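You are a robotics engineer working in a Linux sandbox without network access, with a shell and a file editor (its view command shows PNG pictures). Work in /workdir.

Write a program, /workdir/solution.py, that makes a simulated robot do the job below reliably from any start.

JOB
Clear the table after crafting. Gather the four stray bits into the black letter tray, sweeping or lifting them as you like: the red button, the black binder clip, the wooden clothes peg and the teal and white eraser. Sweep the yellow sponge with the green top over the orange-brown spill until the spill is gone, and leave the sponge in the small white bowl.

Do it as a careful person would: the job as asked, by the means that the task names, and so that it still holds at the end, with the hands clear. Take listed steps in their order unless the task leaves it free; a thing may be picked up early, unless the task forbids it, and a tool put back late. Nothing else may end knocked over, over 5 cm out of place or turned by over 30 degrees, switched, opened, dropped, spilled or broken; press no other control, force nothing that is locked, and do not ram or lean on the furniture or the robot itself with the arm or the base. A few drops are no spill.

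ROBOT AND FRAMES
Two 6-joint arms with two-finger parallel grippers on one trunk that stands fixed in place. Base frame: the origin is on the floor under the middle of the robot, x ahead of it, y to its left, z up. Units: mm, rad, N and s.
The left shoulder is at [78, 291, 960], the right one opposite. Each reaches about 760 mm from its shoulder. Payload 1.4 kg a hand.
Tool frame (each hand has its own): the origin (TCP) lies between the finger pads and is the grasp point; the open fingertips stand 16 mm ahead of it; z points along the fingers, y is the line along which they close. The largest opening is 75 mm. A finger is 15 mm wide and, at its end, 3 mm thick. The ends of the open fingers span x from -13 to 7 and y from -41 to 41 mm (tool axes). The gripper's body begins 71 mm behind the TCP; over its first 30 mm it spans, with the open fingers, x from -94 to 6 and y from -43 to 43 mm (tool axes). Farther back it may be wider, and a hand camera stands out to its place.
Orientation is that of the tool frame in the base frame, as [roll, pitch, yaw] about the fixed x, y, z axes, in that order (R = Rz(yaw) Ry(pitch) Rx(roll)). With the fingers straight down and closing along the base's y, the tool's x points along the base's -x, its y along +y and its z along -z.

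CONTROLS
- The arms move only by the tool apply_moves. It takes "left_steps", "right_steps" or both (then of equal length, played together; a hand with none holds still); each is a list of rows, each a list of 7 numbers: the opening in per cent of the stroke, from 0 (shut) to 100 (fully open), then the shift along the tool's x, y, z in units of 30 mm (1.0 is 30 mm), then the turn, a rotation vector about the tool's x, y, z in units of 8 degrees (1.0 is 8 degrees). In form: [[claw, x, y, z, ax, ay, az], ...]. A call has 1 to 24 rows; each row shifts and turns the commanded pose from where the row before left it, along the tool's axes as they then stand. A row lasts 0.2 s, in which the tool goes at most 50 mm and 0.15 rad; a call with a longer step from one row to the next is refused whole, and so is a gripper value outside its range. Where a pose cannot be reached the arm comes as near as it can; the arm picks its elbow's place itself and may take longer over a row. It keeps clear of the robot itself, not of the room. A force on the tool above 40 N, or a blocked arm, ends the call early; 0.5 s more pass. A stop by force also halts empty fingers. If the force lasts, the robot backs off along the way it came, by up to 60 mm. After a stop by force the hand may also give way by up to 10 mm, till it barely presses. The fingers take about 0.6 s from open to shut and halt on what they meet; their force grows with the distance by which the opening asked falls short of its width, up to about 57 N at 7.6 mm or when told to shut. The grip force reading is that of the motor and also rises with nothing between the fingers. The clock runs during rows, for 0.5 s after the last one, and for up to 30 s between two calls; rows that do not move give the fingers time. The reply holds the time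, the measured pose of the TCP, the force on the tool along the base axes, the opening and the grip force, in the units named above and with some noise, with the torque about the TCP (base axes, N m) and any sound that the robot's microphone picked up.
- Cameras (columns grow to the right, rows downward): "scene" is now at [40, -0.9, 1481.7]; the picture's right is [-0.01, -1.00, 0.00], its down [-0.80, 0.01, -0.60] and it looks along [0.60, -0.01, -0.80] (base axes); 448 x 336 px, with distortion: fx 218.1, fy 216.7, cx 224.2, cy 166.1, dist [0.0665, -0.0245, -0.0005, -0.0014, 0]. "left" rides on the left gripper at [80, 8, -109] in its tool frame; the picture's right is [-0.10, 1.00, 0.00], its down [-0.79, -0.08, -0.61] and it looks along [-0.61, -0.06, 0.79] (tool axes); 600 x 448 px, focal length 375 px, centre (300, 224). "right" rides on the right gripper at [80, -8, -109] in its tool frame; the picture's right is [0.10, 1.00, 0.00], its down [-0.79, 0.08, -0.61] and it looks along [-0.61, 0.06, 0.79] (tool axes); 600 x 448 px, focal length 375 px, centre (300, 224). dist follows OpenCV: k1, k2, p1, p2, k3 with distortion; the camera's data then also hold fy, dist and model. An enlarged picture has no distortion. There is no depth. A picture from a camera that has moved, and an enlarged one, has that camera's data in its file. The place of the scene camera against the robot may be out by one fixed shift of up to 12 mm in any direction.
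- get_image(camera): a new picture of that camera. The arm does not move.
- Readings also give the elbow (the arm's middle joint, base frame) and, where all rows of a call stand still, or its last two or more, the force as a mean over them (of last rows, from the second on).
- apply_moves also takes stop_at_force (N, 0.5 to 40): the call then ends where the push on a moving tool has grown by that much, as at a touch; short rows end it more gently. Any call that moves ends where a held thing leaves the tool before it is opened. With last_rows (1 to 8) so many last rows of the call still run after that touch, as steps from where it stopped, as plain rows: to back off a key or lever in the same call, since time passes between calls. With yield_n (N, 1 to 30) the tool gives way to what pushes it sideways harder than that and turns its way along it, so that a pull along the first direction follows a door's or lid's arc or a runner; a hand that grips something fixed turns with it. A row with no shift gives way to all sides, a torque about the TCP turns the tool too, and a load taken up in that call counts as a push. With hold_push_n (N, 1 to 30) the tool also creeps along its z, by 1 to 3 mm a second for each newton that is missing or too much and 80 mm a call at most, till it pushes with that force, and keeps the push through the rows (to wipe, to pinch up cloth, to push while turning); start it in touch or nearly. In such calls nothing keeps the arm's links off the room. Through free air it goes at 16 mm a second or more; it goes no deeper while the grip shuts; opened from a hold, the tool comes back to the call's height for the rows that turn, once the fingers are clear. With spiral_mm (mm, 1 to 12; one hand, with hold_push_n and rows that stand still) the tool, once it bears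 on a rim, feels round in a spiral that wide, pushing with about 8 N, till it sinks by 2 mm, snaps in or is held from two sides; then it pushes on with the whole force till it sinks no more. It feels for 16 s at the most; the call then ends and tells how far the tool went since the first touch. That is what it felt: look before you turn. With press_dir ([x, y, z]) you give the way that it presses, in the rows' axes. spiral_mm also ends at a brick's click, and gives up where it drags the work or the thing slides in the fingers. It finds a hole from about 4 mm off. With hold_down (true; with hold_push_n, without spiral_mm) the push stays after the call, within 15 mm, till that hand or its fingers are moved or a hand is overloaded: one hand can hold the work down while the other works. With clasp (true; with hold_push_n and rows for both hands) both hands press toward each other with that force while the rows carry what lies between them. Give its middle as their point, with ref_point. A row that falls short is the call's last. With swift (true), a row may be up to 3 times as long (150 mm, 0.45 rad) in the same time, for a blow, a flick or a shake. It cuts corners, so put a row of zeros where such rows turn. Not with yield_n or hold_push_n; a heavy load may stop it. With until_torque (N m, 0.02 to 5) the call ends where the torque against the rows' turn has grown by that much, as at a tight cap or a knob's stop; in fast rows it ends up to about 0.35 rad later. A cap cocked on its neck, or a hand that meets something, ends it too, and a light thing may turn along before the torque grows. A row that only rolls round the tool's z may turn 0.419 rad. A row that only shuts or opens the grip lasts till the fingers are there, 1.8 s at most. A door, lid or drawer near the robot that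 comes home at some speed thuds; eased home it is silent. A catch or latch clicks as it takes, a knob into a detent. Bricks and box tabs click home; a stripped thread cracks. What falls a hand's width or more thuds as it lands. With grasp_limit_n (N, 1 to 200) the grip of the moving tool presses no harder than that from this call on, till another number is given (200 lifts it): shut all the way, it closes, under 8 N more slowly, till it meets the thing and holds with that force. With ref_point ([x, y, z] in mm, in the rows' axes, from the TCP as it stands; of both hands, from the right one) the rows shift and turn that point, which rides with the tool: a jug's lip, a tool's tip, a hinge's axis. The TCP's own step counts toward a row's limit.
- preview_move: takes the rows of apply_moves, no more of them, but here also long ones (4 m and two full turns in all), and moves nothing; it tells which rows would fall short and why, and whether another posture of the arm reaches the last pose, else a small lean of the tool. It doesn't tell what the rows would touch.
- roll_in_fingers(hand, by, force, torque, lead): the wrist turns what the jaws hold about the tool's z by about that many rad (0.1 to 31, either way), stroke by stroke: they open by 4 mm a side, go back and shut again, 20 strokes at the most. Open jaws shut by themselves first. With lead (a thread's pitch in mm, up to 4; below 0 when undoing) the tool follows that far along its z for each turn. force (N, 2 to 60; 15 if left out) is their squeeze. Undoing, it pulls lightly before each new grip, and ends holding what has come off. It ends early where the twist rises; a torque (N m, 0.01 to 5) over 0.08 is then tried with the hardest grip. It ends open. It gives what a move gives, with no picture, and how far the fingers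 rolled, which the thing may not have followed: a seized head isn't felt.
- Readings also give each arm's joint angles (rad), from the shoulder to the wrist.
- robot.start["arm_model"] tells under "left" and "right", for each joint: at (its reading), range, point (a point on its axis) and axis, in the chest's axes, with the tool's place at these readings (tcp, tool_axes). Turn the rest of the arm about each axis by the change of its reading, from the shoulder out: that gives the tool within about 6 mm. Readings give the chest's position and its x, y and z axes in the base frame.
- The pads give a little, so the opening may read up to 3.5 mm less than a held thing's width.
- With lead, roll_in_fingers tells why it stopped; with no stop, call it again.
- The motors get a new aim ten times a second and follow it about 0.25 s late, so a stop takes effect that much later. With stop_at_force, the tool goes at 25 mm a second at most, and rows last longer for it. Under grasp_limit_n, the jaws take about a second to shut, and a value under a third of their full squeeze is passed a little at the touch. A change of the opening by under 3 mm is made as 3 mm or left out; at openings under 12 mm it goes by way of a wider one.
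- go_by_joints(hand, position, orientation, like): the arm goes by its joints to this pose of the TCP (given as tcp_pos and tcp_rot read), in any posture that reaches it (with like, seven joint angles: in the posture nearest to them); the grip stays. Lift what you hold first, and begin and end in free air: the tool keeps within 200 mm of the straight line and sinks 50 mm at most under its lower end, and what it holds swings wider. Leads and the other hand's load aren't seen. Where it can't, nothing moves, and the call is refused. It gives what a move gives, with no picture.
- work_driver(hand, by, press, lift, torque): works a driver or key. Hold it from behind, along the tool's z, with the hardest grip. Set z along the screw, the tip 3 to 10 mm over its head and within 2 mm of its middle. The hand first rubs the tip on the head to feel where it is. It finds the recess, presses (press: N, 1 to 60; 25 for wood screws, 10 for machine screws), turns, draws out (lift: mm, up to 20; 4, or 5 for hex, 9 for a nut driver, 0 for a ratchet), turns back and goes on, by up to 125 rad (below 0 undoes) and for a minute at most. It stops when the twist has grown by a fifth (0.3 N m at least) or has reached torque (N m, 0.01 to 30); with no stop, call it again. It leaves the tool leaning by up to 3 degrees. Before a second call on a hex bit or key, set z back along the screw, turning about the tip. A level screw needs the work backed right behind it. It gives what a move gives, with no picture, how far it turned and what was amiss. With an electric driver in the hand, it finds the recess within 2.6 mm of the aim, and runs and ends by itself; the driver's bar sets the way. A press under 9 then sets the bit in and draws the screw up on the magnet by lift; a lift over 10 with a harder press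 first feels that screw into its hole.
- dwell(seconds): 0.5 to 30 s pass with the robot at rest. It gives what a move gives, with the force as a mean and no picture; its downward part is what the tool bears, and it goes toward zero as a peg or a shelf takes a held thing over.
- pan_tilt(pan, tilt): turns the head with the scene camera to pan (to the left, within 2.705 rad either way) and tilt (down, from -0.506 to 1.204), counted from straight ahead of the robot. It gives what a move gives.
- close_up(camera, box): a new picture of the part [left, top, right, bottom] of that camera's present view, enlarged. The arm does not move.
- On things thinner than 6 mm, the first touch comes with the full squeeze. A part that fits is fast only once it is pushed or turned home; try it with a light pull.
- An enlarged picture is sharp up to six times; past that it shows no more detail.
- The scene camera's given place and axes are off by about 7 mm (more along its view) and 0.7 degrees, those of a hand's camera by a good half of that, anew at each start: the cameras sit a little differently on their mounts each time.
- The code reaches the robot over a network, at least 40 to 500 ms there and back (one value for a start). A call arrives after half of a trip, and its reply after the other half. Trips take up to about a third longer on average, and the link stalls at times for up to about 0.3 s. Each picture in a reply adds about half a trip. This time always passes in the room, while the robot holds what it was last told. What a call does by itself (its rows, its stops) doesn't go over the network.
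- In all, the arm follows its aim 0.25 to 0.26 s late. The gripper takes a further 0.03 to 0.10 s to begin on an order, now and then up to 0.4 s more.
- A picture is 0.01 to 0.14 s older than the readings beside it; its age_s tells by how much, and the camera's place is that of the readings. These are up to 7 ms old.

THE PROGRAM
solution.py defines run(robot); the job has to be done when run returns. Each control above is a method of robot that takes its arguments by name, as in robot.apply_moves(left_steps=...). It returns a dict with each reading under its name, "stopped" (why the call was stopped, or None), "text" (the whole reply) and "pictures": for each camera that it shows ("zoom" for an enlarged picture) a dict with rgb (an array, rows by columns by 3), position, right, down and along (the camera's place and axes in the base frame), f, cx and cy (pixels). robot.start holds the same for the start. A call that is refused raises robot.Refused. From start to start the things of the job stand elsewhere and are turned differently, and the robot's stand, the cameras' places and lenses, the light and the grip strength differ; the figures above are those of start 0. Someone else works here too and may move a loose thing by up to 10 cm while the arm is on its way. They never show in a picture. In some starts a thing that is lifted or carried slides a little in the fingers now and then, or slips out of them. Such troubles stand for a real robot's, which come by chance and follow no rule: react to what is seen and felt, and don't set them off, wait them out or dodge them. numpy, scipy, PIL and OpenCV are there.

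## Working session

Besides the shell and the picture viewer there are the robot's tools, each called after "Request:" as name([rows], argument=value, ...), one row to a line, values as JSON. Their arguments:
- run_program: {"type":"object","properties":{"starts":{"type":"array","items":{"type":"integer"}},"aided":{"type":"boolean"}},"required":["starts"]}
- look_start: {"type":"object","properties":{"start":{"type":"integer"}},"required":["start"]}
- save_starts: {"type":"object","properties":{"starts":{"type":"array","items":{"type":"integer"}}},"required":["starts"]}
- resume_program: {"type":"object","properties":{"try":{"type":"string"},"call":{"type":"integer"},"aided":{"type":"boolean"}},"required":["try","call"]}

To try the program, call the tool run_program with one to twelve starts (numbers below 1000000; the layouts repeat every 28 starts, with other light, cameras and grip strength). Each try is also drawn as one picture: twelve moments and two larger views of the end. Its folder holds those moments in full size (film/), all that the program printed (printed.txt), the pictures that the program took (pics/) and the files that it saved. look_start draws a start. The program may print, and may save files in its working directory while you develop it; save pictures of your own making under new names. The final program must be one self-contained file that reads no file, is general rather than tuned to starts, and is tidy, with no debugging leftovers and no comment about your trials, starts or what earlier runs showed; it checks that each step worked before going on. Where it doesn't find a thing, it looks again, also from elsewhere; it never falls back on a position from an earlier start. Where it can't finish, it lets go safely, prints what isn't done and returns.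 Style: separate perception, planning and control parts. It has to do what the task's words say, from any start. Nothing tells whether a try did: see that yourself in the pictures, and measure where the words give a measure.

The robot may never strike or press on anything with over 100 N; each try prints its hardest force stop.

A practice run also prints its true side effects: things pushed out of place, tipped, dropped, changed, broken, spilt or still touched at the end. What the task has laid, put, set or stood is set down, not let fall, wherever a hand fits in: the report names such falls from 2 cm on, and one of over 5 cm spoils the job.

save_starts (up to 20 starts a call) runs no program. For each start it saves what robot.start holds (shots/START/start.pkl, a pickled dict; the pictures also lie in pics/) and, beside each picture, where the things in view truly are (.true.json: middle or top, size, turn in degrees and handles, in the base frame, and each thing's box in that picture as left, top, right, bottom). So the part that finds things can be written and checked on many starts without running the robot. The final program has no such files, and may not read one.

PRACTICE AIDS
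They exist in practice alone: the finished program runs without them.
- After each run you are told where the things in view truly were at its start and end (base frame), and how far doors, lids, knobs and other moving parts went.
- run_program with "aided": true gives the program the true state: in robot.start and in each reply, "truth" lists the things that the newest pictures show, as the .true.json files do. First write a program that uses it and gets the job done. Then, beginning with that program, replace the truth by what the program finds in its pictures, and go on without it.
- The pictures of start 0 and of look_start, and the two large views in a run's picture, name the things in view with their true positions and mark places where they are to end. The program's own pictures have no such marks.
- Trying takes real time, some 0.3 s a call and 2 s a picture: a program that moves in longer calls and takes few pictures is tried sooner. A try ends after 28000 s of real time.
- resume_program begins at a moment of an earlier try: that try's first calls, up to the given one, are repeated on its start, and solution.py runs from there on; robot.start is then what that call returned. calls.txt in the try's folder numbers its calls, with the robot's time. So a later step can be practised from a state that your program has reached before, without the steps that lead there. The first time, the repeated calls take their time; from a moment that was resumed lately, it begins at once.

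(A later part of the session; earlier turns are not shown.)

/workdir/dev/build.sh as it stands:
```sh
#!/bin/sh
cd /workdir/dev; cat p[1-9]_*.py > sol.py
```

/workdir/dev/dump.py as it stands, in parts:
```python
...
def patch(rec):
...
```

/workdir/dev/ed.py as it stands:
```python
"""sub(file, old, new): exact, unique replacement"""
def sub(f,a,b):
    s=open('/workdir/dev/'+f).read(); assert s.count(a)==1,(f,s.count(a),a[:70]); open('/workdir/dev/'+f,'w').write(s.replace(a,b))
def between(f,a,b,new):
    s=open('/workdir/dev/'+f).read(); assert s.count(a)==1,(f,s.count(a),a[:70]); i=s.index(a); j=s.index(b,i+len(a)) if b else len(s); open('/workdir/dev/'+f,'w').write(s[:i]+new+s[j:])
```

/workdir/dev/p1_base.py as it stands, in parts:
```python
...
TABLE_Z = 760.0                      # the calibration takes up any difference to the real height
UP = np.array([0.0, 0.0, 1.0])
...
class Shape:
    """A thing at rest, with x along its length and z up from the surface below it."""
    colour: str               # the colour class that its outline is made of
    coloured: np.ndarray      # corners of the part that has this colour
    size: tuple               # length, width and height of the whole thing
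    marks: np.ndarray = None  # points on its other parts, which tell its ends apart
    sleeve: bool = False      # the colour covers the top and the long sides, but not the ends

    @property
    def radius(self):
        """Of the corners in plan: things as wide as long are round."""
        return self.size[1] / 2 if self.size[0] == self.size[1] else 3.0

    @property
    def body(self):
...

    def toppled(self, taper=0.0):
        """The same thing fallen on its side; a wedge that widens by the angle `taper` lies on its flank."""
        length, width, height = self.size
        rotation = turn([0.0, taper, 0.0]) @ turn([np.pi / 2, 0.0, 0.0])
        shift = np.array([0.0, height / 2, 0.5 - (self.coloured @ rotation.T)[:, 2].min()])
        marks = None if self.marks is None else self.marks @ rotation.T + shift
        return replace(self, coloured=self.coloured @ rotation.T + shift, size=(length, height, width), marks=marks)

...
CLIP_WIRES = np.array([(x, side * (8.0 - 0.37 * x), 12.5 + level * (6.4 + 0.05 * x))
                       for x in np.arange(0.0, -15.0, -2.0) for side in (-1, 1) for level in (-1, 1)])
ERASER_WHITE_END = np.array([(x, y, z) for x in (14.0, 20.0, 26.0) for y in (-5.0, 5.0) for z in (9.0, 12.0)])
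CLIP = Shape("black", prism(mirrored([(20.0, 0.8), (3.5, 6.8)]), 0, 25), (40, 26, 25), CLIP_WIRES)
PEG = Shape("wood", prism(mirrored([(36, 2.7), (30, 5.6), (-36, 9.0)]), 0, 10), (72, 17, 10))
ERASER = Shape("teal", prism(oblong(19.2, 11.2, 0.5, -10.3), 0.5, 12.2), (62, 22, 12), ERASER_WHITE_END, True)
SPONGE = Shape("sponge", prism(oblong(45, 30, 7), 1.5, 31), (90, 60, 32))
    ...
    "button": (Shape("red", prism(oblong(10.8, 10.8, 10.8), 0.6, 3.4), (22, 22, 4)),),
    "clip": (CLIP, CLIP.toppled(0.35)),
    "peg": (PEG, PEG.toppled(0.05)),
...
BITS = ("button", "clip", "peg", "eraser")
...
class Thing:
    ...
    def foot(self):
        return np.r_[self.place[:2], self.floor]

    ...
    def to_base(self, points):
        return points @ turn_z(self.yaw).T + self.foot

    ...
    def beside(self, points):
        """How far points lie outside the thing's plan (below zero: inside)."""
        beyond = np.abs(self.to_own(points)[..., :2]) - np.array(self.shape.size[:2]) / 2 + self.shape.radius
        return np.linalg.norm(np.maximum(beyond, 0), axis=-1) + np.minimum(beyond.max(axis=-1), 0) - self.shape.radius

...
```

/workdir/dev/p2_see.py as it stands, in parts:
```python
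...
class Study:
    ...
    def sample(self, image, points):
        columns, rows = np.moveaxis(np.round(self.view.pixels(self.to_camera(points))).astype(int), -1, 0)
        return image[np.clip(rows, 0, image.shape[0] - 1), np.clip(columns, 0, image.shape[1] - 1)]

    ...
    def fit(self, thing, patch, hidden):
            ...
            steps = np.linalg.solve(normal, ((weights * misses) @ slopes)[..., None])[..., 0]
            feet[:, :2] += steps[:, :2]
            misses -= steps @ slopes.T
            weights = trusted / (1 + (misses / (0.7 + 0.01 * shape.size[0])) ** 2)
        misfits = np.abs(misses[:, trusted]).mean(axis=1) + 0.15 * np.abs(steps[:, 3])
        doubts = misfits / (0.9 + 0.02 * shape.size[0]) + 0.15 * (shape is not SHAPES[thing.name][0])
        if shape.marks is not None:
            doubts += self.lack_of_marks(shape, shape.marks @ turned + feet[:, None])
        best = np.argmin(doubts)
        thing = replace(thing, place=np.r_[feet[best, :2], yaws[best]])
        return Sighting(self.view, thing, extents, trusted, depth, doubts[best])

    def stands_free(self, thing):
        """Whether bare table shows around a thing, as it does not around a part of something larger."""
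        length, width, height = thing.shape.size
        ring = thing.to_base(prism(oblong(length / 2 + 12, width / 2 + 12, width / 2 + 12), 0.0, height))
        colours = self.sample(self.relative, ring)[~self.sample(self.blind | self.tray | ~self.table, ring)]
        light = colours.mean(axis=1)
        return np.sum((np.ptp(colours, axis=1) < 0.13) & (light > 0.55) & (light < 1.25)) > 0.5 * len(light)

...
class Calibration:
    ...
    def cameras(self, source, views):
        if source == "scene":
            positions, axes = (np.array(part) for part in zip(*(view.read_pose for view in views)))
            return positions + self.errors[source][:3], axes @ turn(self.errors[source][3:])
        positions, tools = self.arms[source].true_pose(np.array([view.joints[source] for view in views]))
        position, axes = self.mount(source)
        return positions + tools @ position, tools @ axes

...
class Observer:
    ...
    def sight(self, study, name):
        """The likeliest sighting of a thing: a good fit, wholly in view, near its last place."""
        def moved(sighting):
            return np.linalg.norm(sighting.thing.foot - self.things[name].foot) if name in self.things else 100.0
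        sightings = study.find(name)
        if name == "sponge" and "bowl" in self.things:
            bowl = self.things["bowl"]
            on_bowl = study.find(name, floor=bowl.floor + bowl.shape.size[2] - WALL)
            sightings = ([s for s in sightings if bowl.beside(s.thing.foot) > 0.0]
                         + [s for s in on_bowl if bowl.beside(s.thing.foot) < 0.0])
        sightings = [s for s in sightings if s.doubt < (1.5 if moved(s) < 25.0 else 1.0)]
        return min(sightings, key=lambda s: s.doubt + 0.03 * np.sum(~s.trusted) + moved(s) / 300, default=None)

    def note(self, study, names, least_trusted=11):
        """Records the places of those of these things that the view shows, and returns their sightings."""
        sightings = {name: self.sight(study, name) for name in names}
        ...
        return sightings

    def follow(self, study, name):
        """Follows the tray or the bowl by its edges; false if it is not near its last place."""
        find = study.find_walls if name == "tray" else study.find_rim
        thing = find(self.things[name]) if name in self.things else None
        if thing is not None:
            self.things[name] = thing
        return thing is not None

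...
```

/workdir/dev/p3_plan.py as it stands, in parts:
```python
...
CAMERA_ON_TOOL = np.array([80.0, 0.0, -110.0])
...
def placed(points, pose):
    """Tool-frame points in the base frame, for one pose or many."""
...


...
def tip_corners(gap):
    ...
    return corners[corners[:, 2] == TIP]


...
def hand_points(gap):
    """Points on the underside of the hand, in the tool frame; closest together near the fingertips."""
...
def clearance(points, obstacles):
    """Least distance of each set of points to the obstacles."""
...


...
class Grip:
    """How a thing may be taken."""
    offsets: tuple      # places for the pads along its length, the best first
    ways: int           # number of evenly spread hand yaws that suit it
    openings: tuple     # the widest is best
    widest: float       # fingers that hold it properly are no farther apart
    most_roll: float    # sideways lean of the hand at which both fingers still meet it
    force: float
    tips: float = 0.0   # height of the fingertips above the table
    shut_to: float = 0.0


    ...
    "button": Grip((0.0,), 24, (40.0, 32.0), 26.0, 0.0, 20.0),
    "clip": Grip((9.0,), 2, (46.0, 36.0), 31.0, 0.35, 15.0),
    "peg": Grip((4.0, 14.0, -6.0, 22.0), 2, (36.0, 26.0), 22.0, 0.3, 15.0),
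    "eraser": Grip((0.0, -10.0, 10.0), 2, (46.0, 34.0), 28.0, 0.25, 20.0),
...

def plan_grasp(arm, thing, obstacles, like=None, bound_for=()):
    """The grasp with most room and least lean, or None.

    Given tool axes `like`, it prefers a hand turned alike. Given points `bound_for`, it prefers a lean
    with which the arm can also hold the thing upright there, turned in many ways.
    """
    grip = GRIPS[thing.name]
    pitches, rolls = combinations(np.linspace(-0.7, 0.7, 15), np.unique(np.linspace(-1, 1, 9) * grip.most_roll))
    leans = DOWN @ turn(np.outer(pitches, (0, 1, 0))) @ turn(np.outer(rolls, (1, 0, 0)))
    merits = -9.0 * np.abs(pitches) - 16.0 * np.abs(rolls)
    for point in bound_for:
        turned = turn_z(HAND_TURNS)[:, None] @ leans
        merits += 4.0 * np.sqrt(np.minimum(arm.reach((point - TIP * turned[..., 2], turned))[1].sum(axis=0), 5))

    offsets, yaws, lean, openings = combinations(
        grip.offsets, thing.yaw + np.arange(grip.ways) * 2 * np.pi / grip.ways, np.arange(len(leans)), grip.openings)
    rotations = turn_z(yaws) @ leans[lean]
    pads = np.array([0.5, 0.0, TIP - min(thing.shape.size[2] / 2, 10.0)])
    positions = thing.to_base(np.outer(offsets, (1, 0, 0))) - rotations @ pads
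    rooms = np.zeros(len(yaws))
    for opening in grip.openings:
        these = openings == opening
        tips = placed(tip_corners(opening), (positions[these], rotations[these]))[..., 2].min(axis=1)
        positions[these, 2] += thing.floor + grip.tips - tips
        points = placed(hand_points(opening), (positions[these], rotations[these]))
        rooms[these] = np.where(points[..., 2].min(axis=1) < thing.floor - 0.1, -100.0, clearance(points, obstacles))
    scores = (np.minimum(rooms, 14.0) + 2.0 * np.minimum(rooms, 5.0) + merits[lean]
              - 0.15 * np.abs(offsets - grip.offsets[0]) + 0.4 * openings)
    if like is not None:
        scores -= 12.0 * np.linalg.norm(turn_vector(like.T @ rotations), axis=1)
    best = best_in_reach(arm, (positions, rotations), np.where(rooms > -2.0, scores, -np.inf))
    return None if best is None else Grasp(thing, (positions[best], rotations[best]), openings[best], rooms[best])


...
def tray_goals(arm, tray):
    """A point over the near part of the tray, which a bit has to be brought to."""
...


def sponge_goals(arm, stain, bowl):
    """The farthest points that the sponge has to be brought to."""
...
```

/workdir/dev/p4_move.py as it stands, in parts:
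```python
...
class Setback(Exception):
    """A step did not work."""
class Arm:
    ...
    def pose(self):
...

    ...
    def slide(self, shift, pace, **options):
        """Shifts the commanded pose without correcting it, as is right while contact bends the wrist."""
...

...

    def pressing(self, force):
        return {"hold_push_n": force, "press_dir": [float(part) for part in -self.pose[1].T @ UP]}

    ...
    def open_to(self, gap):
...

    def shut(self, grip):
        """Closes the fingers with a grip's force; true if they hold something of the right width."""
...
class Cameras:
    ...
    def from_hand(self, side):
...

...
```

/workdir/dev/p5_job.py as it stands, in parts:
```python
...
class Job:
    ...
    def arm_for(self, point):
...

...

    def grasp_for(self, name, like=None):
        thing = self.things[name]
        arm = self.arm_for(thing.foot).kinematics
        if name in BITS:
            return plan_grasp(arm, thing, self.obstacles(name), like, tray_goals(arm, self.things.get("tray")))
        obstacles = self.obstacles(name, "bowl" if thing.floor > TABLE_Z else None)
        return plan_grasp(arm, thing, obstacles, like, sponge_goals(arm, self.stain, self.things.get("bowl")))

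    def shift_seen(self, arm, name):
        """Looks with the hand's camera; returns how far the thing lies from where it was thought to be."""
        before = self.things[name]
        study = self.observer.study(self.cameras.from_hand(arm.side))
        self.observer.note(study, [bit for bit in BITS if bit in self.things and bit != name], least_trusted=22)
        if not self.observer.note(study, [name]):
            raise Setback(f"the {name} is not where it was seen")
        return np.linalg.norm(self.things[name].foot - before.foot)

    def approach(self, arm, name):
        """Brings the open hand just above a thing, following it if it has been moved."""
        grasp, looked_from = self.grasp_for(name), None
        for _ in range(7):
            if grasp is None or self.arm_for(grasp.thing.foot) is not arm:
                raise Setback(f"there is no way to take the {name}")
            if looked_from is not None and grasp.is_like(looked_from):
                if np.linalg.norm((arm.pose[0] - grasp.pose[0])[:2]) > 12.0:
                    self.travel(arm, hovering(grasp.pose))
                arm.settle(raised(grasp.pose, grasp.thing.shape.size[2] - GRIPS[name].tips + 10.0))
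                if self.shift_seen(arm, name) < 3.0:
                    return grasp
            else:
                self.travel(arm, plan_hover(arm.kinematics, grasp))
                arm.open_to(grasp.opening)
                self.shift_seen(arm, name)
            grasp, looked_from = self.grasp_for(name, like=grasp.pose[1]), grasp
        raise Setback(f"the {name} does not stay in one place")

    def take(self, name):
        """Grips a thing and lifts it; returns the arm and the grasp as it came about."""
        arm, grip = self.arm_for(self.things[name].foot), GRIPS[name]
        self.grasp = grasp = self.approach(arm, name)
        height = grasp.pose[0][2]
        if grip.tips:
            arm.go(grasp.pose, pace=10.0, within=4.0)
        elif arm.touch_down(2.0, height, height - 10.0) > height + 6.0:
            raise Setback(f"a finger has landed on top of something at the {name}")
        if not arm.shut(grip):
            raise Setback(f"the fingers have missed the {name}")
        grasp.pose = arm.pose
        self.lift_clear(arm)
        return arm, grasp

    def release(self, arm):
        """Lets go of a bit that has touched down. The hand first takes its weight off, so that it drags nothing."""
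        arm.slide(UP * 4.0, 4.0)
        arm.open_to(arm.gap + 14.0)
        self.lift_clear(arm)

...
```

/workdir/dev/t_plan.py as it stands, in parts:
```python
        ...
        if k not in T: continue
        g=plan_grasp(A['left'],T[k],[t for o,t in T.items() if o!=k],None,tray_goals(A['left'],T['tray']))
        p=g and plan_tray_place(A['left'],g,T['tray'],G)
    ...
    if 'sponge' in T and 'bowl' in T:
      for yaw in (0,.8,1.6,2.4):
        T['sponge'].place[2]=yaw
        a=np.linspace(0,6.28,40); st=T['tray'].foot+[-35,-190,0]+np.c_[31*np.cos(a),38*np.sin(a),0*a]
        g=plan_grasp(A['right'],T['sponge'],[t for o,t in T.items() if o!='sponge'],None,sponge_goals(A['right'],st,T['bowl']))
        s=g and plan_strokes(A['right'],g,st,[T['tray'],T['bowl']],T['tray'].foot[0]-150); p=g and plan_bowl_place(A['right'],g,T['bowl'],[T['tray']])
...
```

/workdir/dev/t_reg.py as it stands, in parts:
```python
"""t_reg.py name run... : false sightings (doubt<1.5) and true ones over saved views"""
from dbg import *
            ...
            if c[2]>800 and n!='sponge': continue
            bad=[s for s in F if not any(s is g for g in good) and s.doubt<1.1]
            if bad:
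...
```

```bash
cd /workdir/dev; python - <<'E'
from ed import *
sub('p2_see.py','''        best = np.argmin(doubts)
        thing = replace''','''        if shape.colour == "black":         # a shadow is never as dark
            doubts += 4.0 * max(np.percentile(self.light[patch[:, 1], patch[:, 0]], 20) - 0.18, 0.0)
        best = np.argmin(doubts)
        thing = replace''')
sub('p2_see.py','''        sightings = [s for s in sightings if s.doubt < (1.5 if moved(s) < 25.0 else 1.0)]
''','''        sightings = [s for s in sightings if s.doubt < (1.5 if moved(s) < 25.0 else 1.0 - 0.05 * np.sum(~s.trusted))]
''')
sub('t_reg.py','and s.doubt<1.1]','and s.doubt<1.1-0.05*(24-s.trusted.sum())]')
E
sh build.sh; (python t_reg.py clip,button 017 018 019 > o1.txt &  python t_reg.py peg,eraser,sponge,bowl 017 018 019 > o2.txt; wait); cat o1.txt o2.txt
```

```text
MISS 017_start1 15 left clip [455. 271. 772.] 0 beside tray 240
FALSE 017_start1 476 left clip [790. 254.] 0.75 20 dark 0.44 true [455. 271.] 
FALSE 017_start1 506 left clip [791. 255.] 0.53 17 dark 0.44 true [455. 271.] 
MISS 017_start3 10 left button [488. 140. 762.] 0 beside tray 27
FALSE 017_start3 288 right clip [ 691. -343.] 0.96 24 dark 0.27 true [416. 247.] 
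FALSE 018_start20 137 left button [763. 112.] 0.41 11 dark 0.55 true [491.  30.] 
FALSE 018_start20 141 left clip [518. 238.] 0.2 12 dark 0.16 true [550. 241.] 
FALSE 018_start20 141 left button [760. 107.] 0.41 11 dark 0.42 true [491.  30.] 
FALSE 019_start12 7 scene clip [467. 281.] 0.4 24 dark 0.09 true [495. 290.] alsogood
FALSE 019_start12 22 left clip [515. 215.] 1.06 24 dark 0.35 true [495. 290.] alsogood
FALSE 019_start26 52 left button [714.  -9.] 0.94 24 dark 0.32 true [446. 181.] alsogood
clip hand 110 doubt pct [0.11, 0.41, 0.67, 0.91] dark [0.07, 0.13, 0.18, 0.24]
clip scene 23 doubt pct [0.41, 0.57, 0.79, 0.95] dark [0.14, 0.16, 0.18, 0.2]
button hand 56 doubt pct [0.11, 0.17, 0.24, 0.26] dark [0.51, 0.58, 0.63, 0.65]
button scene 14 doubt pct [0.18, 0.2, 0.22, 0.23] dark [0.53, 0.58, 0.59, 0.59]
FALSE 017_start1 32 right eraser [ 657. -406.] 0.47 12 dark 0.36 true [375. 239.] 
FALSE 017_start1 37 right peg [ 371. -365.] 0.96 24 dark 0.38 true [536. 102.] 
FALSE 017_start1 43 right peg [ 404. -325.] 0.72 24 dark 0.39 true [536. 102.] 
MISS 017_start1 43 right bowl [ 537. -395.  783.] 0 beside tray 209
FALSE 017_start1 332 right peg [ 395. -405.] 1.1 24 dark 0.51 true [436. -49.] 
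FALSE 017_start1 413 right peg [ 387. -407.] 1.04 24 dark 0.49 true [436. -49.] 
FALSE 017_start1 426 scene peg [ 581. -414.] 0.32 18 dark 0.58 true [436. -49.] 
MISS 017_start1 426 scene bowl [ 537. -395.  783.] 0 beside tray 211
FALSE 017_start1 442 scene peg [ 551. -389.] 0.7 24 dark 0.59 true [436. -49.] 
FALSE 017_start1 442 scene sponge [ 583. -414.] 0.4 24 dark 0.47 true [ 542. -393.] 
MISS 017_start1 442 scene sponge [ 542. -393.  821.] None beside tray 209
MISS 017_start1 442 scene bowl [ 537. -395.  783.] 0 beside tray 211
FALSE 017_start1 447 left peg [699. 352.] 0.49 12 dark 0.95 true [436. -49.] 
FALSE 017_start1 464 right peg [ 539. -363.] 0.37 11 dark 0.41 true [436. -49.] 
MISS 017_start1 464 right sponge [ 542. -393.  821.] None beside tray 209
MISS 017_start1 466 right sponge [ 542. -393.  821.] None beside tray 209
MISS 017_start1 466 right bowl [ 537. -395.  783.] 0 beside tray 211
FALSE 017_start1 472 left peg [696. 351.] 0.49 12 dark 0.89 true [436. -49.] 
MISS 017_start1 493 right sponge [ 542. -393.  821.] None beside tray 209
MISS 017_start1 496 right sponge [ 542. -393.  821.] None beside tray 209
MISS 017_start1 496 right bowl [ 537. -395.  783.] 0 beside tray 211
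FALSE 017_start1 519 right peg [ 541. -364.] 0.36 12 dark 0.4 true [436. -49.] 
MISS 017_start1 519 right sponge [ 542. -393.  821.] None beside tray 209
MISS 017_start1 521 right sponge [ 542. -393.  821.] None beside tray 209
MISS 017_start1 521 right bowl [ 537. -395.  783.] 0 beside tray 211
FALSE 017_start3 37 right peg [ 453. -394.] 0.51 24 dark 0.39 true [583. 138.] 
FALSE 017_start3 40 right peg [ 424. -434.] 0.98 24 dark 0.42 true [583. 138.] 
MISS 017_start3 45 right bowl [ 574. -391.  783.] 0 beside tray 282
FALSE 017_start3 185 right peg [ 459. -401.] 0.99 24 dark 0.33 true [491. -44.] 
MISS 017_start3 185 right bowl [ 574. -391.  783.] 0 beside tray 283
FALSE 017_start3 274 scene sponge [ 611. -411.] 0.6 24 dark 0.41 true [ 580. -393.] 
MISS 017_start3 274 scene sponge [ 580. -393.  810.] None beside tray 285
FALSE 017_start3 285 right sponge [ 619. -397.] 0.97 24 dark 0.31 true [ 580. -393.] 
MISS 017_start3 285 right sponge [ 580. -393.  810.] None beside tray 285
FALSE 017_start3 288 right sponge [ 621. -402.] 0.97 24 dark 0.32 true [ 580. -393.] 
MISS 017_start3 288 right sponge [ 580. -393.  810.] None beside tray 285
FALSE 017_start3 308 right peg [ 612. -385.] 0.49 13 dark 0.39 true [491. -44.] 
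MISS 017_start3 312 right bowl [ 574. -391.  783.] 0 beside tray 283
MISS 017_start3 314 right bowl [ 574. -391.  783.] 0 beside tray 283
FALSE 017_start3 326 right sponge [ 622. -397.] 0.97 24 dark 0.31 true [ 580. -393.] 
MISS 017_start3 326 right sponge [ 580. -393.  810.] None beside tray 285
FALSE 018_start20 7 scene sponge [ 442. -437.] 0.21 24 dark 0.48 true [ 425. -417.] 
MISS 018_start20 7 scene sponge [ 425. -417.  776.] None beside tray 290
FALSE 018_start20 7 scene bowl [ 581. -396.] 0.12 24 dark 1.27 true [ 561. -375.] 
MISS 018_start20 7 scene bowl [ 561. -375.  783.] 0 beside tray 248
MISS 018_start20 35 right bowl [ 561. -375.  783.] 0 beside tray 259
FALSE 018_start20 40 right peg [ 415. -443.] 1.04 24 dark 0.5 true [489. 284.] 
FALSE 018_start20 43 right peg [ 449. -403.] 0.38 13 dark 0.36 true [489. 284.] 
FALSE 018_start20 43 right eraser [ 695. -380.] 0.47 12 dark 0.34 true [454. 149.] 
FALSE 018_start20 45 right peg [ 386. -403.] 0.8 24 dark 0.46 true [489. 284.] 
FALSE 018_start20 108 scene eraser [429. 152.] 1.09 24 dark 0.55 true [454. 149.] alsogood
FALSE 018_start20 195 right peg [ 391. -404.] 1.03 24 dark 0.39 true [432.  21.] 
FALSE 018_start20 368 scene eraser [ 697. -381.] 0.43 14 dark 0.35 true [562.  16.] 
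FALSE 018_start20 373 scene sponge [ 606. -408.] 0.44 13 dark 0.3 true [ 563. -375.] 
MISS 018_start20 373 scene bowl [ 561. -375.  783.] 0 beside tray 263
FALSE 018_start20 385 scene sponge [ 600. -393.] 0.89 24 dark 0.45 true [ 569. -372.] 
MISS 018_start20 385 scene sponge [ 569. -372.  809.] None beside tray 260
MISS 018_start20 385 scene bowl [ 561. -375.  783.] 0 beside tray 263
FALSE 018_start24 36 right peg [ 410. -484.] 0.65 24 dark 0.38 true [553.  98.] 
FALSE 018_start24 43 right peg [ 416. -475.] 0.43 12 dark 0.48 true [553.  98.] 
MISS 018_start24 320 scene bowl [ 573. -285.  783.] 0 beside tray 122
FALSE 018_start24 336 scene sponge [ 603. -316.] 0.91 24 dark 0.39 true [ 575. -292.] 
MISS 018_start24 336 scene sponge [ 575. -292.  809.] None beside tray 129
MISS 018_start24 336 scene bowl [ 573. -285.  783.] 0 beside tray 122
FALSE 018_start26 32 right peg [ 325. -422.] 0.24 13 dark 0.39 true [501. 292.] 
FALSE 018_start26 39 right peg [ 361. -465.] 0.32 12 dark 0.41 true [501. 292.] 
MISS 018_start26 39 right bowl [ 518. -472.  783.] 0 beside tray 313
FALSE 018_start26 293 scene sponge [ 578. -522.] 0.47 13 dark 0.22 true [ 519. -477.] 
MISS 018_start26 293 scene bowl [ 518. -472.  783.] 0 beside tray 310
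FALSE 018_start26 296 scene peg [ 561. -488.] 0.4 13 dark 0.29 true [352. -26.] 
MISS 018_start26 296 scene bowl [ 518. -472.  783.] 0 beside tray 310
FALSE 018_start26 309 scene sponge [ 553. -488.] 1.03 24 dark 0.51 true [ 523. -467.] alsogood
MISS 018_start26 309 scene bowl [ 518. -472.  783.] 0 beside tray 309
FALSE 019_start12 7 scene peg [480. 216.] 0.31 24 dark 0.65 true [503. 232.] 
MISS 019_start12 7 scene peg [503. 232. 765.] 0 beside tray 84
FALSE 019_start12 7 scene eraser [455. 333.] 0.88 24 dark 0.68 true [481. 349.] alsogood
FALSE 019_start12 34 right peg [ 471. -343.] 0.7 24 dark 0.35 true [503. 232.] 
FALSE 019_start12 43 right peg [ 483. -351.] 0.28 12 dark 0.35 true [503. 232.] 
FALSE 019_start12 45 right peg [ 432. -166.] 0.47 12 dark 1.03 true [503. 232.] 
MISS 019_start12 90 left bowl [ 560. -270.  783.] 0 beside tray 209
FALSE 019_start12 174 right peg [ 470. -429.] 1.1 24 dark 0.44 true [536.  42.] 
FALSE 019_start12 336 scene peg [ 563. -326.] 0.46 17 dark 0.44 true [536.  42.] 
FALSE 019_start12 348 scene sponge [ 586. -294.] 0.39 24 dark 0.46 true [ 556. -270.] alsogood
MISS 019_start12 348 scene bowl [ 560. -270.  783.] 0 beside tray 208
FALSE 019_start18 7 scene peg [ 308. -311.] 0.18 11 dark 0.49 true [525. 271.] alsogood
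FALSE 019_start18 33 right peg [ 304. -299.] 0.44 12 dark 0.44 true [525. 271.] 
FALSE 019_start18 37 right peg [ 328. -384.] 0.39 15 dark 0.52 true [525. 271.] 
FALSE 019_start18 40 right peg [ 357. -351.] 0.31 12 dark 0.37 true [525. 271.] 
MISS 019_start18 40 right bowl [ 495. -385.  783.] 0 beside tray 324
MISS 019_start18 331 scene sponge [ 498. -381.  822.] None beside tray 317
MISS 019_start18 331 scene bowl [ 495. -385.  783.] 0 beside tray 321
FALSE 019_start26 33 right peg [ 324. -424.] 0.26 13 dark 0.4 true [501. 292.] 
FALSE 019_start26 40 right peg [ 362. -465.] 0.3 12 dark 0.42 true [501. 292.] 
MISS 019_start26 40 right bowl [ 518. -472.  783.] 0 beside tray 311
MISS 019_start26 55 left peg [501. 292. 765.] 0 beside tray 234
FALSE 019_start26 349 scene sponge [ 578. -522.] 0.45 13 dark 0.22 true [ 520. -476.] 
MISS 019_start26 349 scene bowl [ 518. -472.  783.] 0 beside tray 297
FALSE 019_start26 352 scene peg [ 556. -486.] 0.5 13 dark 0.39 true [367. -23.] 
FALSE 019_start26 352 scene sponge [ 550. -494.] 0.42 13 dark 0.23 true [ 519. -472.] 
MISS 019_start26 352 scene bowl [ 518. -472.  783.] 0 beside tray 297
FALSE 019_start26 365 scene sponge [ 544. -487.] 0.62 24 dark 0.44 true [ 520. -469.] 
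MISS 019_start26 365 scene sponge [ 520. -469.  817.] None beside tray 294
MISS 019_start26 365 scene bowl [ 518. -472.  783.] 0 beside tray 297
FALSE 019_start26 436 scene sponge [ 543. -487.] 0.63 24 dark 0.44 true [ 520. -469.] 
MISS 019_start26 436 scene sponge [ 520. -469.  817.] None beside tray 294
MISS 019_start26 436 scene bowl [ 518. -472.  783.] 0 beside tray 297
peg hand 81 doubt pct [0.16, 0.25, 0.52, 0.73] dark [0.53, 0.64, 0.74, 0.74]
peg scene 10 doubt pct [0.31, 0.47, 0.51, 0.52] dark [0.6, 0.67, 0.67, 0.67]
eraser hand 97 doubt pct [0.06, 0.25, 0.41, 0.65] dark [0.71, 0.84, 0.86, 0.9]
eraser scene 23 doubt pct [0.17, 0.36, 0.44, 0.45] dark [0.66, 0.7, 0.71, 0.71]
sponge hand 55 doubt pct [0.13, 0.23, 0.96, 1.46] dark [0.44, 0.48, 0.52, 0.59]
sponge scene 30 doubt pct [0.16, 0.19, 0.91, 0.99] dark [0.47, 0.48, 0.49, 0.5]
bowl hand 41 doubt pct [0.07, 0.55, 1.17, 1.28] dark [1.1, 1.4, 1.45, 1.45]
bowl scene 33 doubt pct [0.11, 0.41, 1.01, 1.2] dark [1.2, 1.26, 1.29, 1.29]
```

```bash
cd /workdir/dev; python - <<'E'
from ed import *
sub('p1_base.py','''    sleeve: bool = False ''','''    hold: float = 0.0         # x of the best place for the fingers
    sleeve: bool = False ''')
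sub('p1_base.py','''    def toppled(self, taper=0.0):''','''    def toppled(self, taper=0.0, hold=0.0):''')
sub('p1_base.py','''        return replace(self, coloured=self.coloured @ rotation.T + shift, size=(length, height, width), marks=marks)''',
'''        return Shape(self.colour, self.coloured @ rotation.T + shift, (length, height, width), marks, hold, self.sleeve)''')
sub('p1_base.py','(40, 26, 25), CLIP_WIRES)','(40, 26, 25), CLIP_WIRES,\n             hold=-12.0)        # by the ends of its handles, since its wedge shoots out of the fingers')
sub('p1_base.py','(72, 17, 10))','(72, 17, 10), hold=4.0)')
sub('p1_base.py','ERASER_WHITE_END, True)','ERASER_WHITE_END, sleeve=True)')
sub('p1_base.py','CLIP.toppled(0.35)','CLIP.toppled(0.35, hold=9.0)')
sub('p3_plan.py','places for the pads along its length, the best first','places for the pads along its length, counted from the best one')
sub('p3_plan.py','Grip((9.0,), 2, (46.0, 36.0), 31.0, 0.35, 15.0)','Grip((0.0,), 2, (48.0, 38.0), 31.0, 0.35, 12.0)')
sub('p3_plan.py','(4.0, 14.0, -6.0, 22.0)','(0.0, 10.0, -10.0, 18.0)')
between('p3_plan.py','def plan_grasp(','''    Given tool axes''','''def plan_grasp(arm, thing, obstacles, table_edge, like=None, bound_for=()):
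    """The grasp with most room, the best view and least lean, or None.

''')
between('p3_plan.py','    positions = thing.to_base(np.outer(offsets','    if like is not None','''    positions = thing.to_base(np.outer(thing.shape.hold + offsets, (1, 0, 0))) - rotations @ pads
    rooms, over_edge = np.zeros(len(yaws)), np.zeros(len(yaws))
    for opening in grip.openings:
        these = openings == opening
        tips = placed(tip_corners(opening), (positions[these], rotations[these])).min(axis=1)
        positions[these, 2] += thing.floor + grip.tips - tips[:, 2]
        over_edge[these] = tips[:, 0] < table_edge + 4.0
        points = placed(hand_points(opening), (positions[these], rotations[these]))
        rooms[these] = np.where(points[..., 2].min(axis=1) < thing.floor - 0.1, -100.0, clearance(points, obstacles))
    to_camera = positions + rotations @ CAMERA_ON_TOOL + UP * thing.shape.size[2] - thing.middle
    views = clearance(thing.middle + to_camera[:, None] * np.linspace(0.15, 0.6, 8)[:, None], obstacles)
    scores = (np.minimum(rooms, 14.0) + 2.0 * np.minimum(rooms, 5.0) + 0.6 * np.clip(views, 0.0, 14.0) + merits[lean]
              - 0.15 * np.abs(offsets) + 0.4 * openings - 6.0 * over_edge)
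''')
between('p5_job.py','    def grasp_for(self','    def approach(','''    def grasp_for(self, name, like=None):
        thing = self.things[name]
        arm = self.arm_for(thing.foot).kinematics
        obstacles = self.obstacles(name, "bowl" if thing.floor > TABLE_Z else None)
        goals = (tray_goals(arm, self.things.get("tray")) if name in BITS
                 else sponge_goals(arm, self.stain, self.things.get("bowl")))
        return plan_grasp(arm, thing, obstacles, self.observer.table_edge, like, goals)

    def shift_seen(self, arm, name):
        """Looks with the hand's camera; returns how far the thing lies from where it was thought to be."""
        before = self.things[name]
        study = self.observer.study(self.cameras.from_hand(arm.side))
        self.observer.refine(study, [bit for bit in BITS if bit in self.things and bit != name])
        if not self.observer.note(study, [name]) and not study.hides(before):
            raise Setback(f"the {name} is not where it was seen")
        return np.linalg.norm(self.things[name].foot - before.foot)

''')
sub('p5_job.py','''        if not arm.shut(grip):
            raise''','''        if not arm.shut(grip) and arm.gap > grip.widest:      # a fingertip may have caught on the table's edge
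            arm.open_to(grasp.opening)
            arm.ease_up(3.0)
            arm.shut(grip)
        if not arm.holds:
            raise''')
sub('p5_job.py','''        arm.slide(UP * 4.0, 4.0)
''','''        arm.ease_up(1.5)
''')
sub('p4_move.py','''    def pressing(self''','''    def ease_up(self, height):
        """Takes the hand's weight off what it bears on, and lifts it by about this much."""
        goal = self.pose[0][2] + height
        for _ in range(6):
            if self.pose[0][2] < goal:
                self.slide(UP * 2.5, 2.5)

    def pressing(self''')
sub('p2_see.py','''    def follow(self''','''    def refine(self, study, names):
        """Corrects the places of those of these things that show wholly and about where they were."""
        for name in names:
            sighting = self.sight(study, name)
            if sighting and sighting.trusted.sum() >= 22 and self.things[name].beside(sighting.thing.foot) < 10.0:
                self.things[name] = sighting.thing

    def follow(self''')
sub('p2_see.py','''    def stands_free(self''','''    def hides(self, thing):
        return self.sample(self.blind | self.tray, thing.to_base(thing.shape.coloured)).mean() > 0.3

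    def stands_free(self''')
sub('p2_see.py','''        if name == "sponge" and "bowl" in self.things:''','''        if name in BITS:
            larger = [self.things[other] for other in ("sponge", "bowl") if other in self.things]
            sightings = [s for s in sightings if all(other.beside(s.thing.foot) > 15.0 for other in larger)]
        if name == "sponge" and "bowl" in self.things:''')
sub('t_plan.py',"if o!=k],None,","if o!=k],T['tray'].foot[0]-150,None,")
sub('t_plan.py',"if o!='sponge'],None,","if o!='sponge'],T['tray'].foot[0]-150,None,")
sub('t_plan.py',"for yaw in (0,.8,1.6,2.4)","for yaw in (0,)")
E
sh build.sh; python t_plan.py 26 12 18 14 19 7 2 24 20 3
```

```text
26 b:r49 l0 t0 | c:r1 l23 t0 | p:r86 l0 t0 | e:r95 l0 t0 | s:r54 l0 3x122 t0 a2 4s
12 b:r43 l0 t0 | c:r7 l16 t0 | p:r14 l10 t0 | e:r32 l0 t0 | s:r15 l2 3x122 t0 a2 4s
18 b:r21 l0 t0 | c:r11 l27 t0 | p:r48 l0 t0 | e:r23 l0 t0 | s:r34 l0 3x122 t0 a2 4s
14 b:r30 l0 t0 | c:r13 l15 t0 | p:r97 l0 t0 | e:r44 l0 t0 | s:r48 l0 3x122 t0 a2 4s
19 b:r22 l0 t0 | c:r5 l12 t0 | p:r15 l11 t0 | e:r21 l0 t0 | s:r33 l17 3x81 t0 a2 5s
7 b:r9 l6 t0 | c:r16 l11 t0 | p:r33 l0 t0 | e:r18 l23 t0 | s:r65 l23 3x122 t0 a2 5s
2 b:r10 l6 t0 | c:r10 l0 t0 | p:r34 l0 t0 | e:r74 l0 t0 | s:r26 l2 3x122 t0 a2 5s
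24 b:r13 l0 t0 | c:r10 l11 t0 | p:r16 l31 t0 | e:r23 l11 t0 | s:r100 l0 3x91 t0 a2 4s
20 b:r15 l0 t0 | c:r20 l0 t0 | p:r16 l0 t0 | e:r12 l42 t0 | s:r16 l0 3x122 t0 a2 4s
3 b:r14 l17 t0 | c:r23 l11 t0 | e:r83 l0 t0 | s:r27 l17 3x122 t0 a2 3s
```

Request:
run_program(starts=[26,18,19,2], aided=true)

```text
start 26: the program ran to its end; ended at 537 s after 333 calls; force stops 0; side effects: none; picture: runs/020_start26/film.png
truly, at the start (base frame, mm): button middle [446.0, 181.0, 762.0], turned 163.0 degrees; letter tray middle [440.0, -50.0, 792.0], turned -90.0 degrees; binder clip middle [432.0, 86.0, 772.0], turned 176.0 degrees; clothes peg middle [501.0, 292.0, 765.0], turned -36.0 degrees; eraser middle [309.0, 291.0, 766.0], turned 97.0 degrees; sponge middle [326.0, -458.0, 776.0]; small bowl middle [518.0, -472.0, 783.0], turned -117.0 degrees; clothes peg jaw middle [509.0, 297.0, 765.0], turned to -0.0 degrees (shut 0.0, open 22.0); binder clip jaw middle [425.0, 76.0, 772.0], turned to -0.0 degrees (shut 0.0, open 40.0)
truly, at the end (base frame, mm): letter tray middle [436.0, -80.0, 792.0], turned -91.0 degrees; binder clip middle [528.0, -66.0, 776.0], turned 12.0 degrees; clothes peg middle [359.0, -34.0, 769.0], turned -54.0 degrees; eraser middle [366.0, -116.0, 770.0], turned -113.0 degrees; sponge middle [523.0, -467.0, 809.0]; small bowl middle [518.0, -472.0, 783.0], turned -117.0 degrees
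truly, parts that move: clothes peg jaw turns from 0 (shut) to 22 (open) degrees: -0 at the start, -0 to -0 on the way, -0 at the end; binder clip jaw turns from 0 (shut) to 40 (open) degrees: -0 at the start, -0 to 17.3 on the way, -0 at the end; glue gun switch slides from 0 (shut) to 8 (open) mm: 0 at the start, 0 to 0 on the way, 0 at the end; loaded glue stick slides from 0 (shut) to 50 (open) mm: 0 at the start, 0 to 0 on the way, 0 at the end; glue gun trigger slides from 0 (shut) to 12 (open) mm: -0 at the start, -0 to -0 on the way, -0 at the end
[165] Setback: the fingers have missed the clip.

start 18: the program ran to its end; ended at 501 s after 298 calls; force stops 0; side effects: none; picture: runs/020_start18/film.png
truly, at the start (base frame, mm): button middle [315.0, 241.0, 762.0], turned -107.0 degrees; letter tray middle [440.0, 50.0, 792.0], turned -90.0 degrees; binder clip middle [494.0, 204.0, 772.0], turned -16.0 degrees; clothes peg middle [525.0, 271.0, 765.0], turned 48.0 degrees; eraser middle [372.0, 289.0, 766.0], turned -47.0 degrees; sponge middle [328.0, -346.0, 776.0]; small bowl middle [495.0, -385.0, 783.0], turned -169.0 degrees; binder clip jaw middle [502.0, 212.0, 772.0], turned to -0.0 degrees (shut 0.0, open 40.0); clothes peg jaw middle [522.0, 280.0, 765.0], turned to -0.0 degrees (shut 0.0, open 22.0)
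truly, at the end (base frame, mm): button middle [420.0, 29.0, 766.0], turned -108.0 degrees; letter tray middle [438.0, 49.0, 792.0], turned -90.0 degrees; binder clip middle [361.0, -1.0, 778.0], turned -126.0 degrees; clothes peg middle [465.0, 86.0, 769.0], turned -72.0 degrees; eraser middle [388.0, 87.0, 770.0], turned -47.0 degrees; sponge middle [492.0, -385.0, 821.0]; small bowl middle [495.0, -385.0, 783.0], turned -169.0 degrees
truly, parts that move: binder clip jaw turns from 0 (shut) to 40 (open) degrees: -0 at the start, -0 to -0 on the way, -0 at the end; clothes peg jaw turns from 0 (shut) to 22 (open) degrees: -0 at the start, -0 to -0 on the way, -0 at the end; glue gun switch slides from 0 (shut) to 8 (open) mm: 0 at the start, 0 to 0 on the way, 0 at the end; loaded glue stick slides from 0 (shut) to 50 (open) mm: 0 at the start, 0 to 0 on the way, 0 at the end; glue gun trigger slides from 0 (shut) to 12 (open) mm: -0 at the start, -0 to -0 on the way, -0 at the end
[95] Setback: it has slipped from the fingers.

start 19: the program ran to its end; ended at 505 s after 284 calls; force stops 0; side effects: none; picture: runs/020_start19/film.png
truly, at the start (base frame, mm): button middle [442.0, 293.0, 762.0], turned -107.0 degrees; letter tray middle [484.0, 1.0, 792.0], turned 97.0 degrees; binder clip middle [569.0, 275.0, 772.0], turned -123.0 degrees; clothes peg middle [515.0, 271.0, 765.0], turned -127.0 degrees; eraser middle [437.0, 358.0, 766.0], turned -20.0 degrees; sponge middle [435.0, -387.0, 776.0]; small bowl middle [563.0, -419.0, 783.0], turned -82.0 degrees; clothes peg jaw middle [519.0, 263.0, 765.0], turned to -0.0 degrees (shut 0.0, open 22.0); binder clip jaw middle [575.0, 264.0, 772.0], turned to -0.0 degrees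 (shut 0.0, open 40.0)
truly, at the end (base frame, mm): letter tray middle [482.0, 1.0, 792.0], turned 97.0 degrees; clothes peg middle [520.0, 52.0, 769.0], turned -142.0 degrees; eraser middle [404.0, 31.0, 770.0], turned -48.0 degrees; sponge middle [570.0, -418.0, 809.0]; small bowl middle [563.0, -419.0, 783.0], turned -82.0 degrees
truly, parts that move: clothes peg jaw turns from 0 (shut) to 22 (open) degrees: -0 at the start, -0 to -0 on the way, -0 at the end; binder clip jaw turns from 0 (shut) to 40 (open) degrees: -0 at the start, -0 to 8.8 on the way, -0 at the end; glue gun switch slides from 0 (shut) to 8 (open) mm: 0 at the start, 0 to 0 on the way, 0 at the end; loaded glue stick slides from 0 (shut) to 50 (open) mm: 0 at the start, 0 to 0 on the way, 0 at the end; glue gun trigger slides from 0 (shut) to 12 (open) mm: -0 at the start, -0 to -0 on the way, -0 at the end

start 2: the program ran to its end; ended at 434 s after 283 calls; force stops 0; side effects: none; picture: runs/020_start2/film.png
truly, at the start (base frame, mm): button middle [446.0, 178.0, 762.0], turned -61.0 degrees; letter tray middle [491.0, 25.0, 792.0], turned 95.0 degrees; binder clip middle [475.0, 221.0, 772.0], turned 15.0 degrees; clothes peg middle [543.0, 272.0, 765.0], turned 108.0 degrees; eraser middle [397.0, 385.0, 766.0], turned -10.0 degrees; sponge middle [417.0, -404.0, 776.0]; small bowl middle [565.0, -339.0, 783.0], turned 63.0 degrees; binder clip jaw middle [478.0, 233.0, 772.0], turned to -0.0 degrees (shut 0.0, open 40.0); clothes peg jaw middle [534.0, 274.0, 765.0], turned to -0.0 degrees (shut 0.0, open 22.0)
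truly, at the end (base frame, mm): button middle [532.0, 4.0, 766.0], turned -1.0 degrees; letter tray middle [491.0, 25.0, 792.0], turned 95.0 degrees; clothes peg middle [409.0, -28.0, 769.0], turned 47.0 degrees; eraser middle [401.0, 57.0, 770.0], turned -25.0 degrees; sponge middle [571.0, -341.0, 820.0]; small bowl middle [565.0, -339.0, 783.0], turned 63.0 degrees
truly, parts that move: binder clip jaw turns from 0 (shut) to 40 (open) degrees: -0 at the start, -0 to 13 on the way, -0 at the end; clothes peg jaw turns from 0 (shut) to 22 (open) degrees: -0 at the start, -0 to -0 on the way, -0 at the end; glue gun switch slides from 0 (shut) to 8 (open) mm: 0 at the start, 0 to 0 on the way, 0 at the end; loaded glue stick slides from 0 (shut) to 50 (open) mm: 0 at the start, 0 to 0 on the way, 0 at the end; glue gun trigger slides from 0 (shut) to 12 (open) mm: -0 at the start, -0 to -0 on the way, -0 at the end
```

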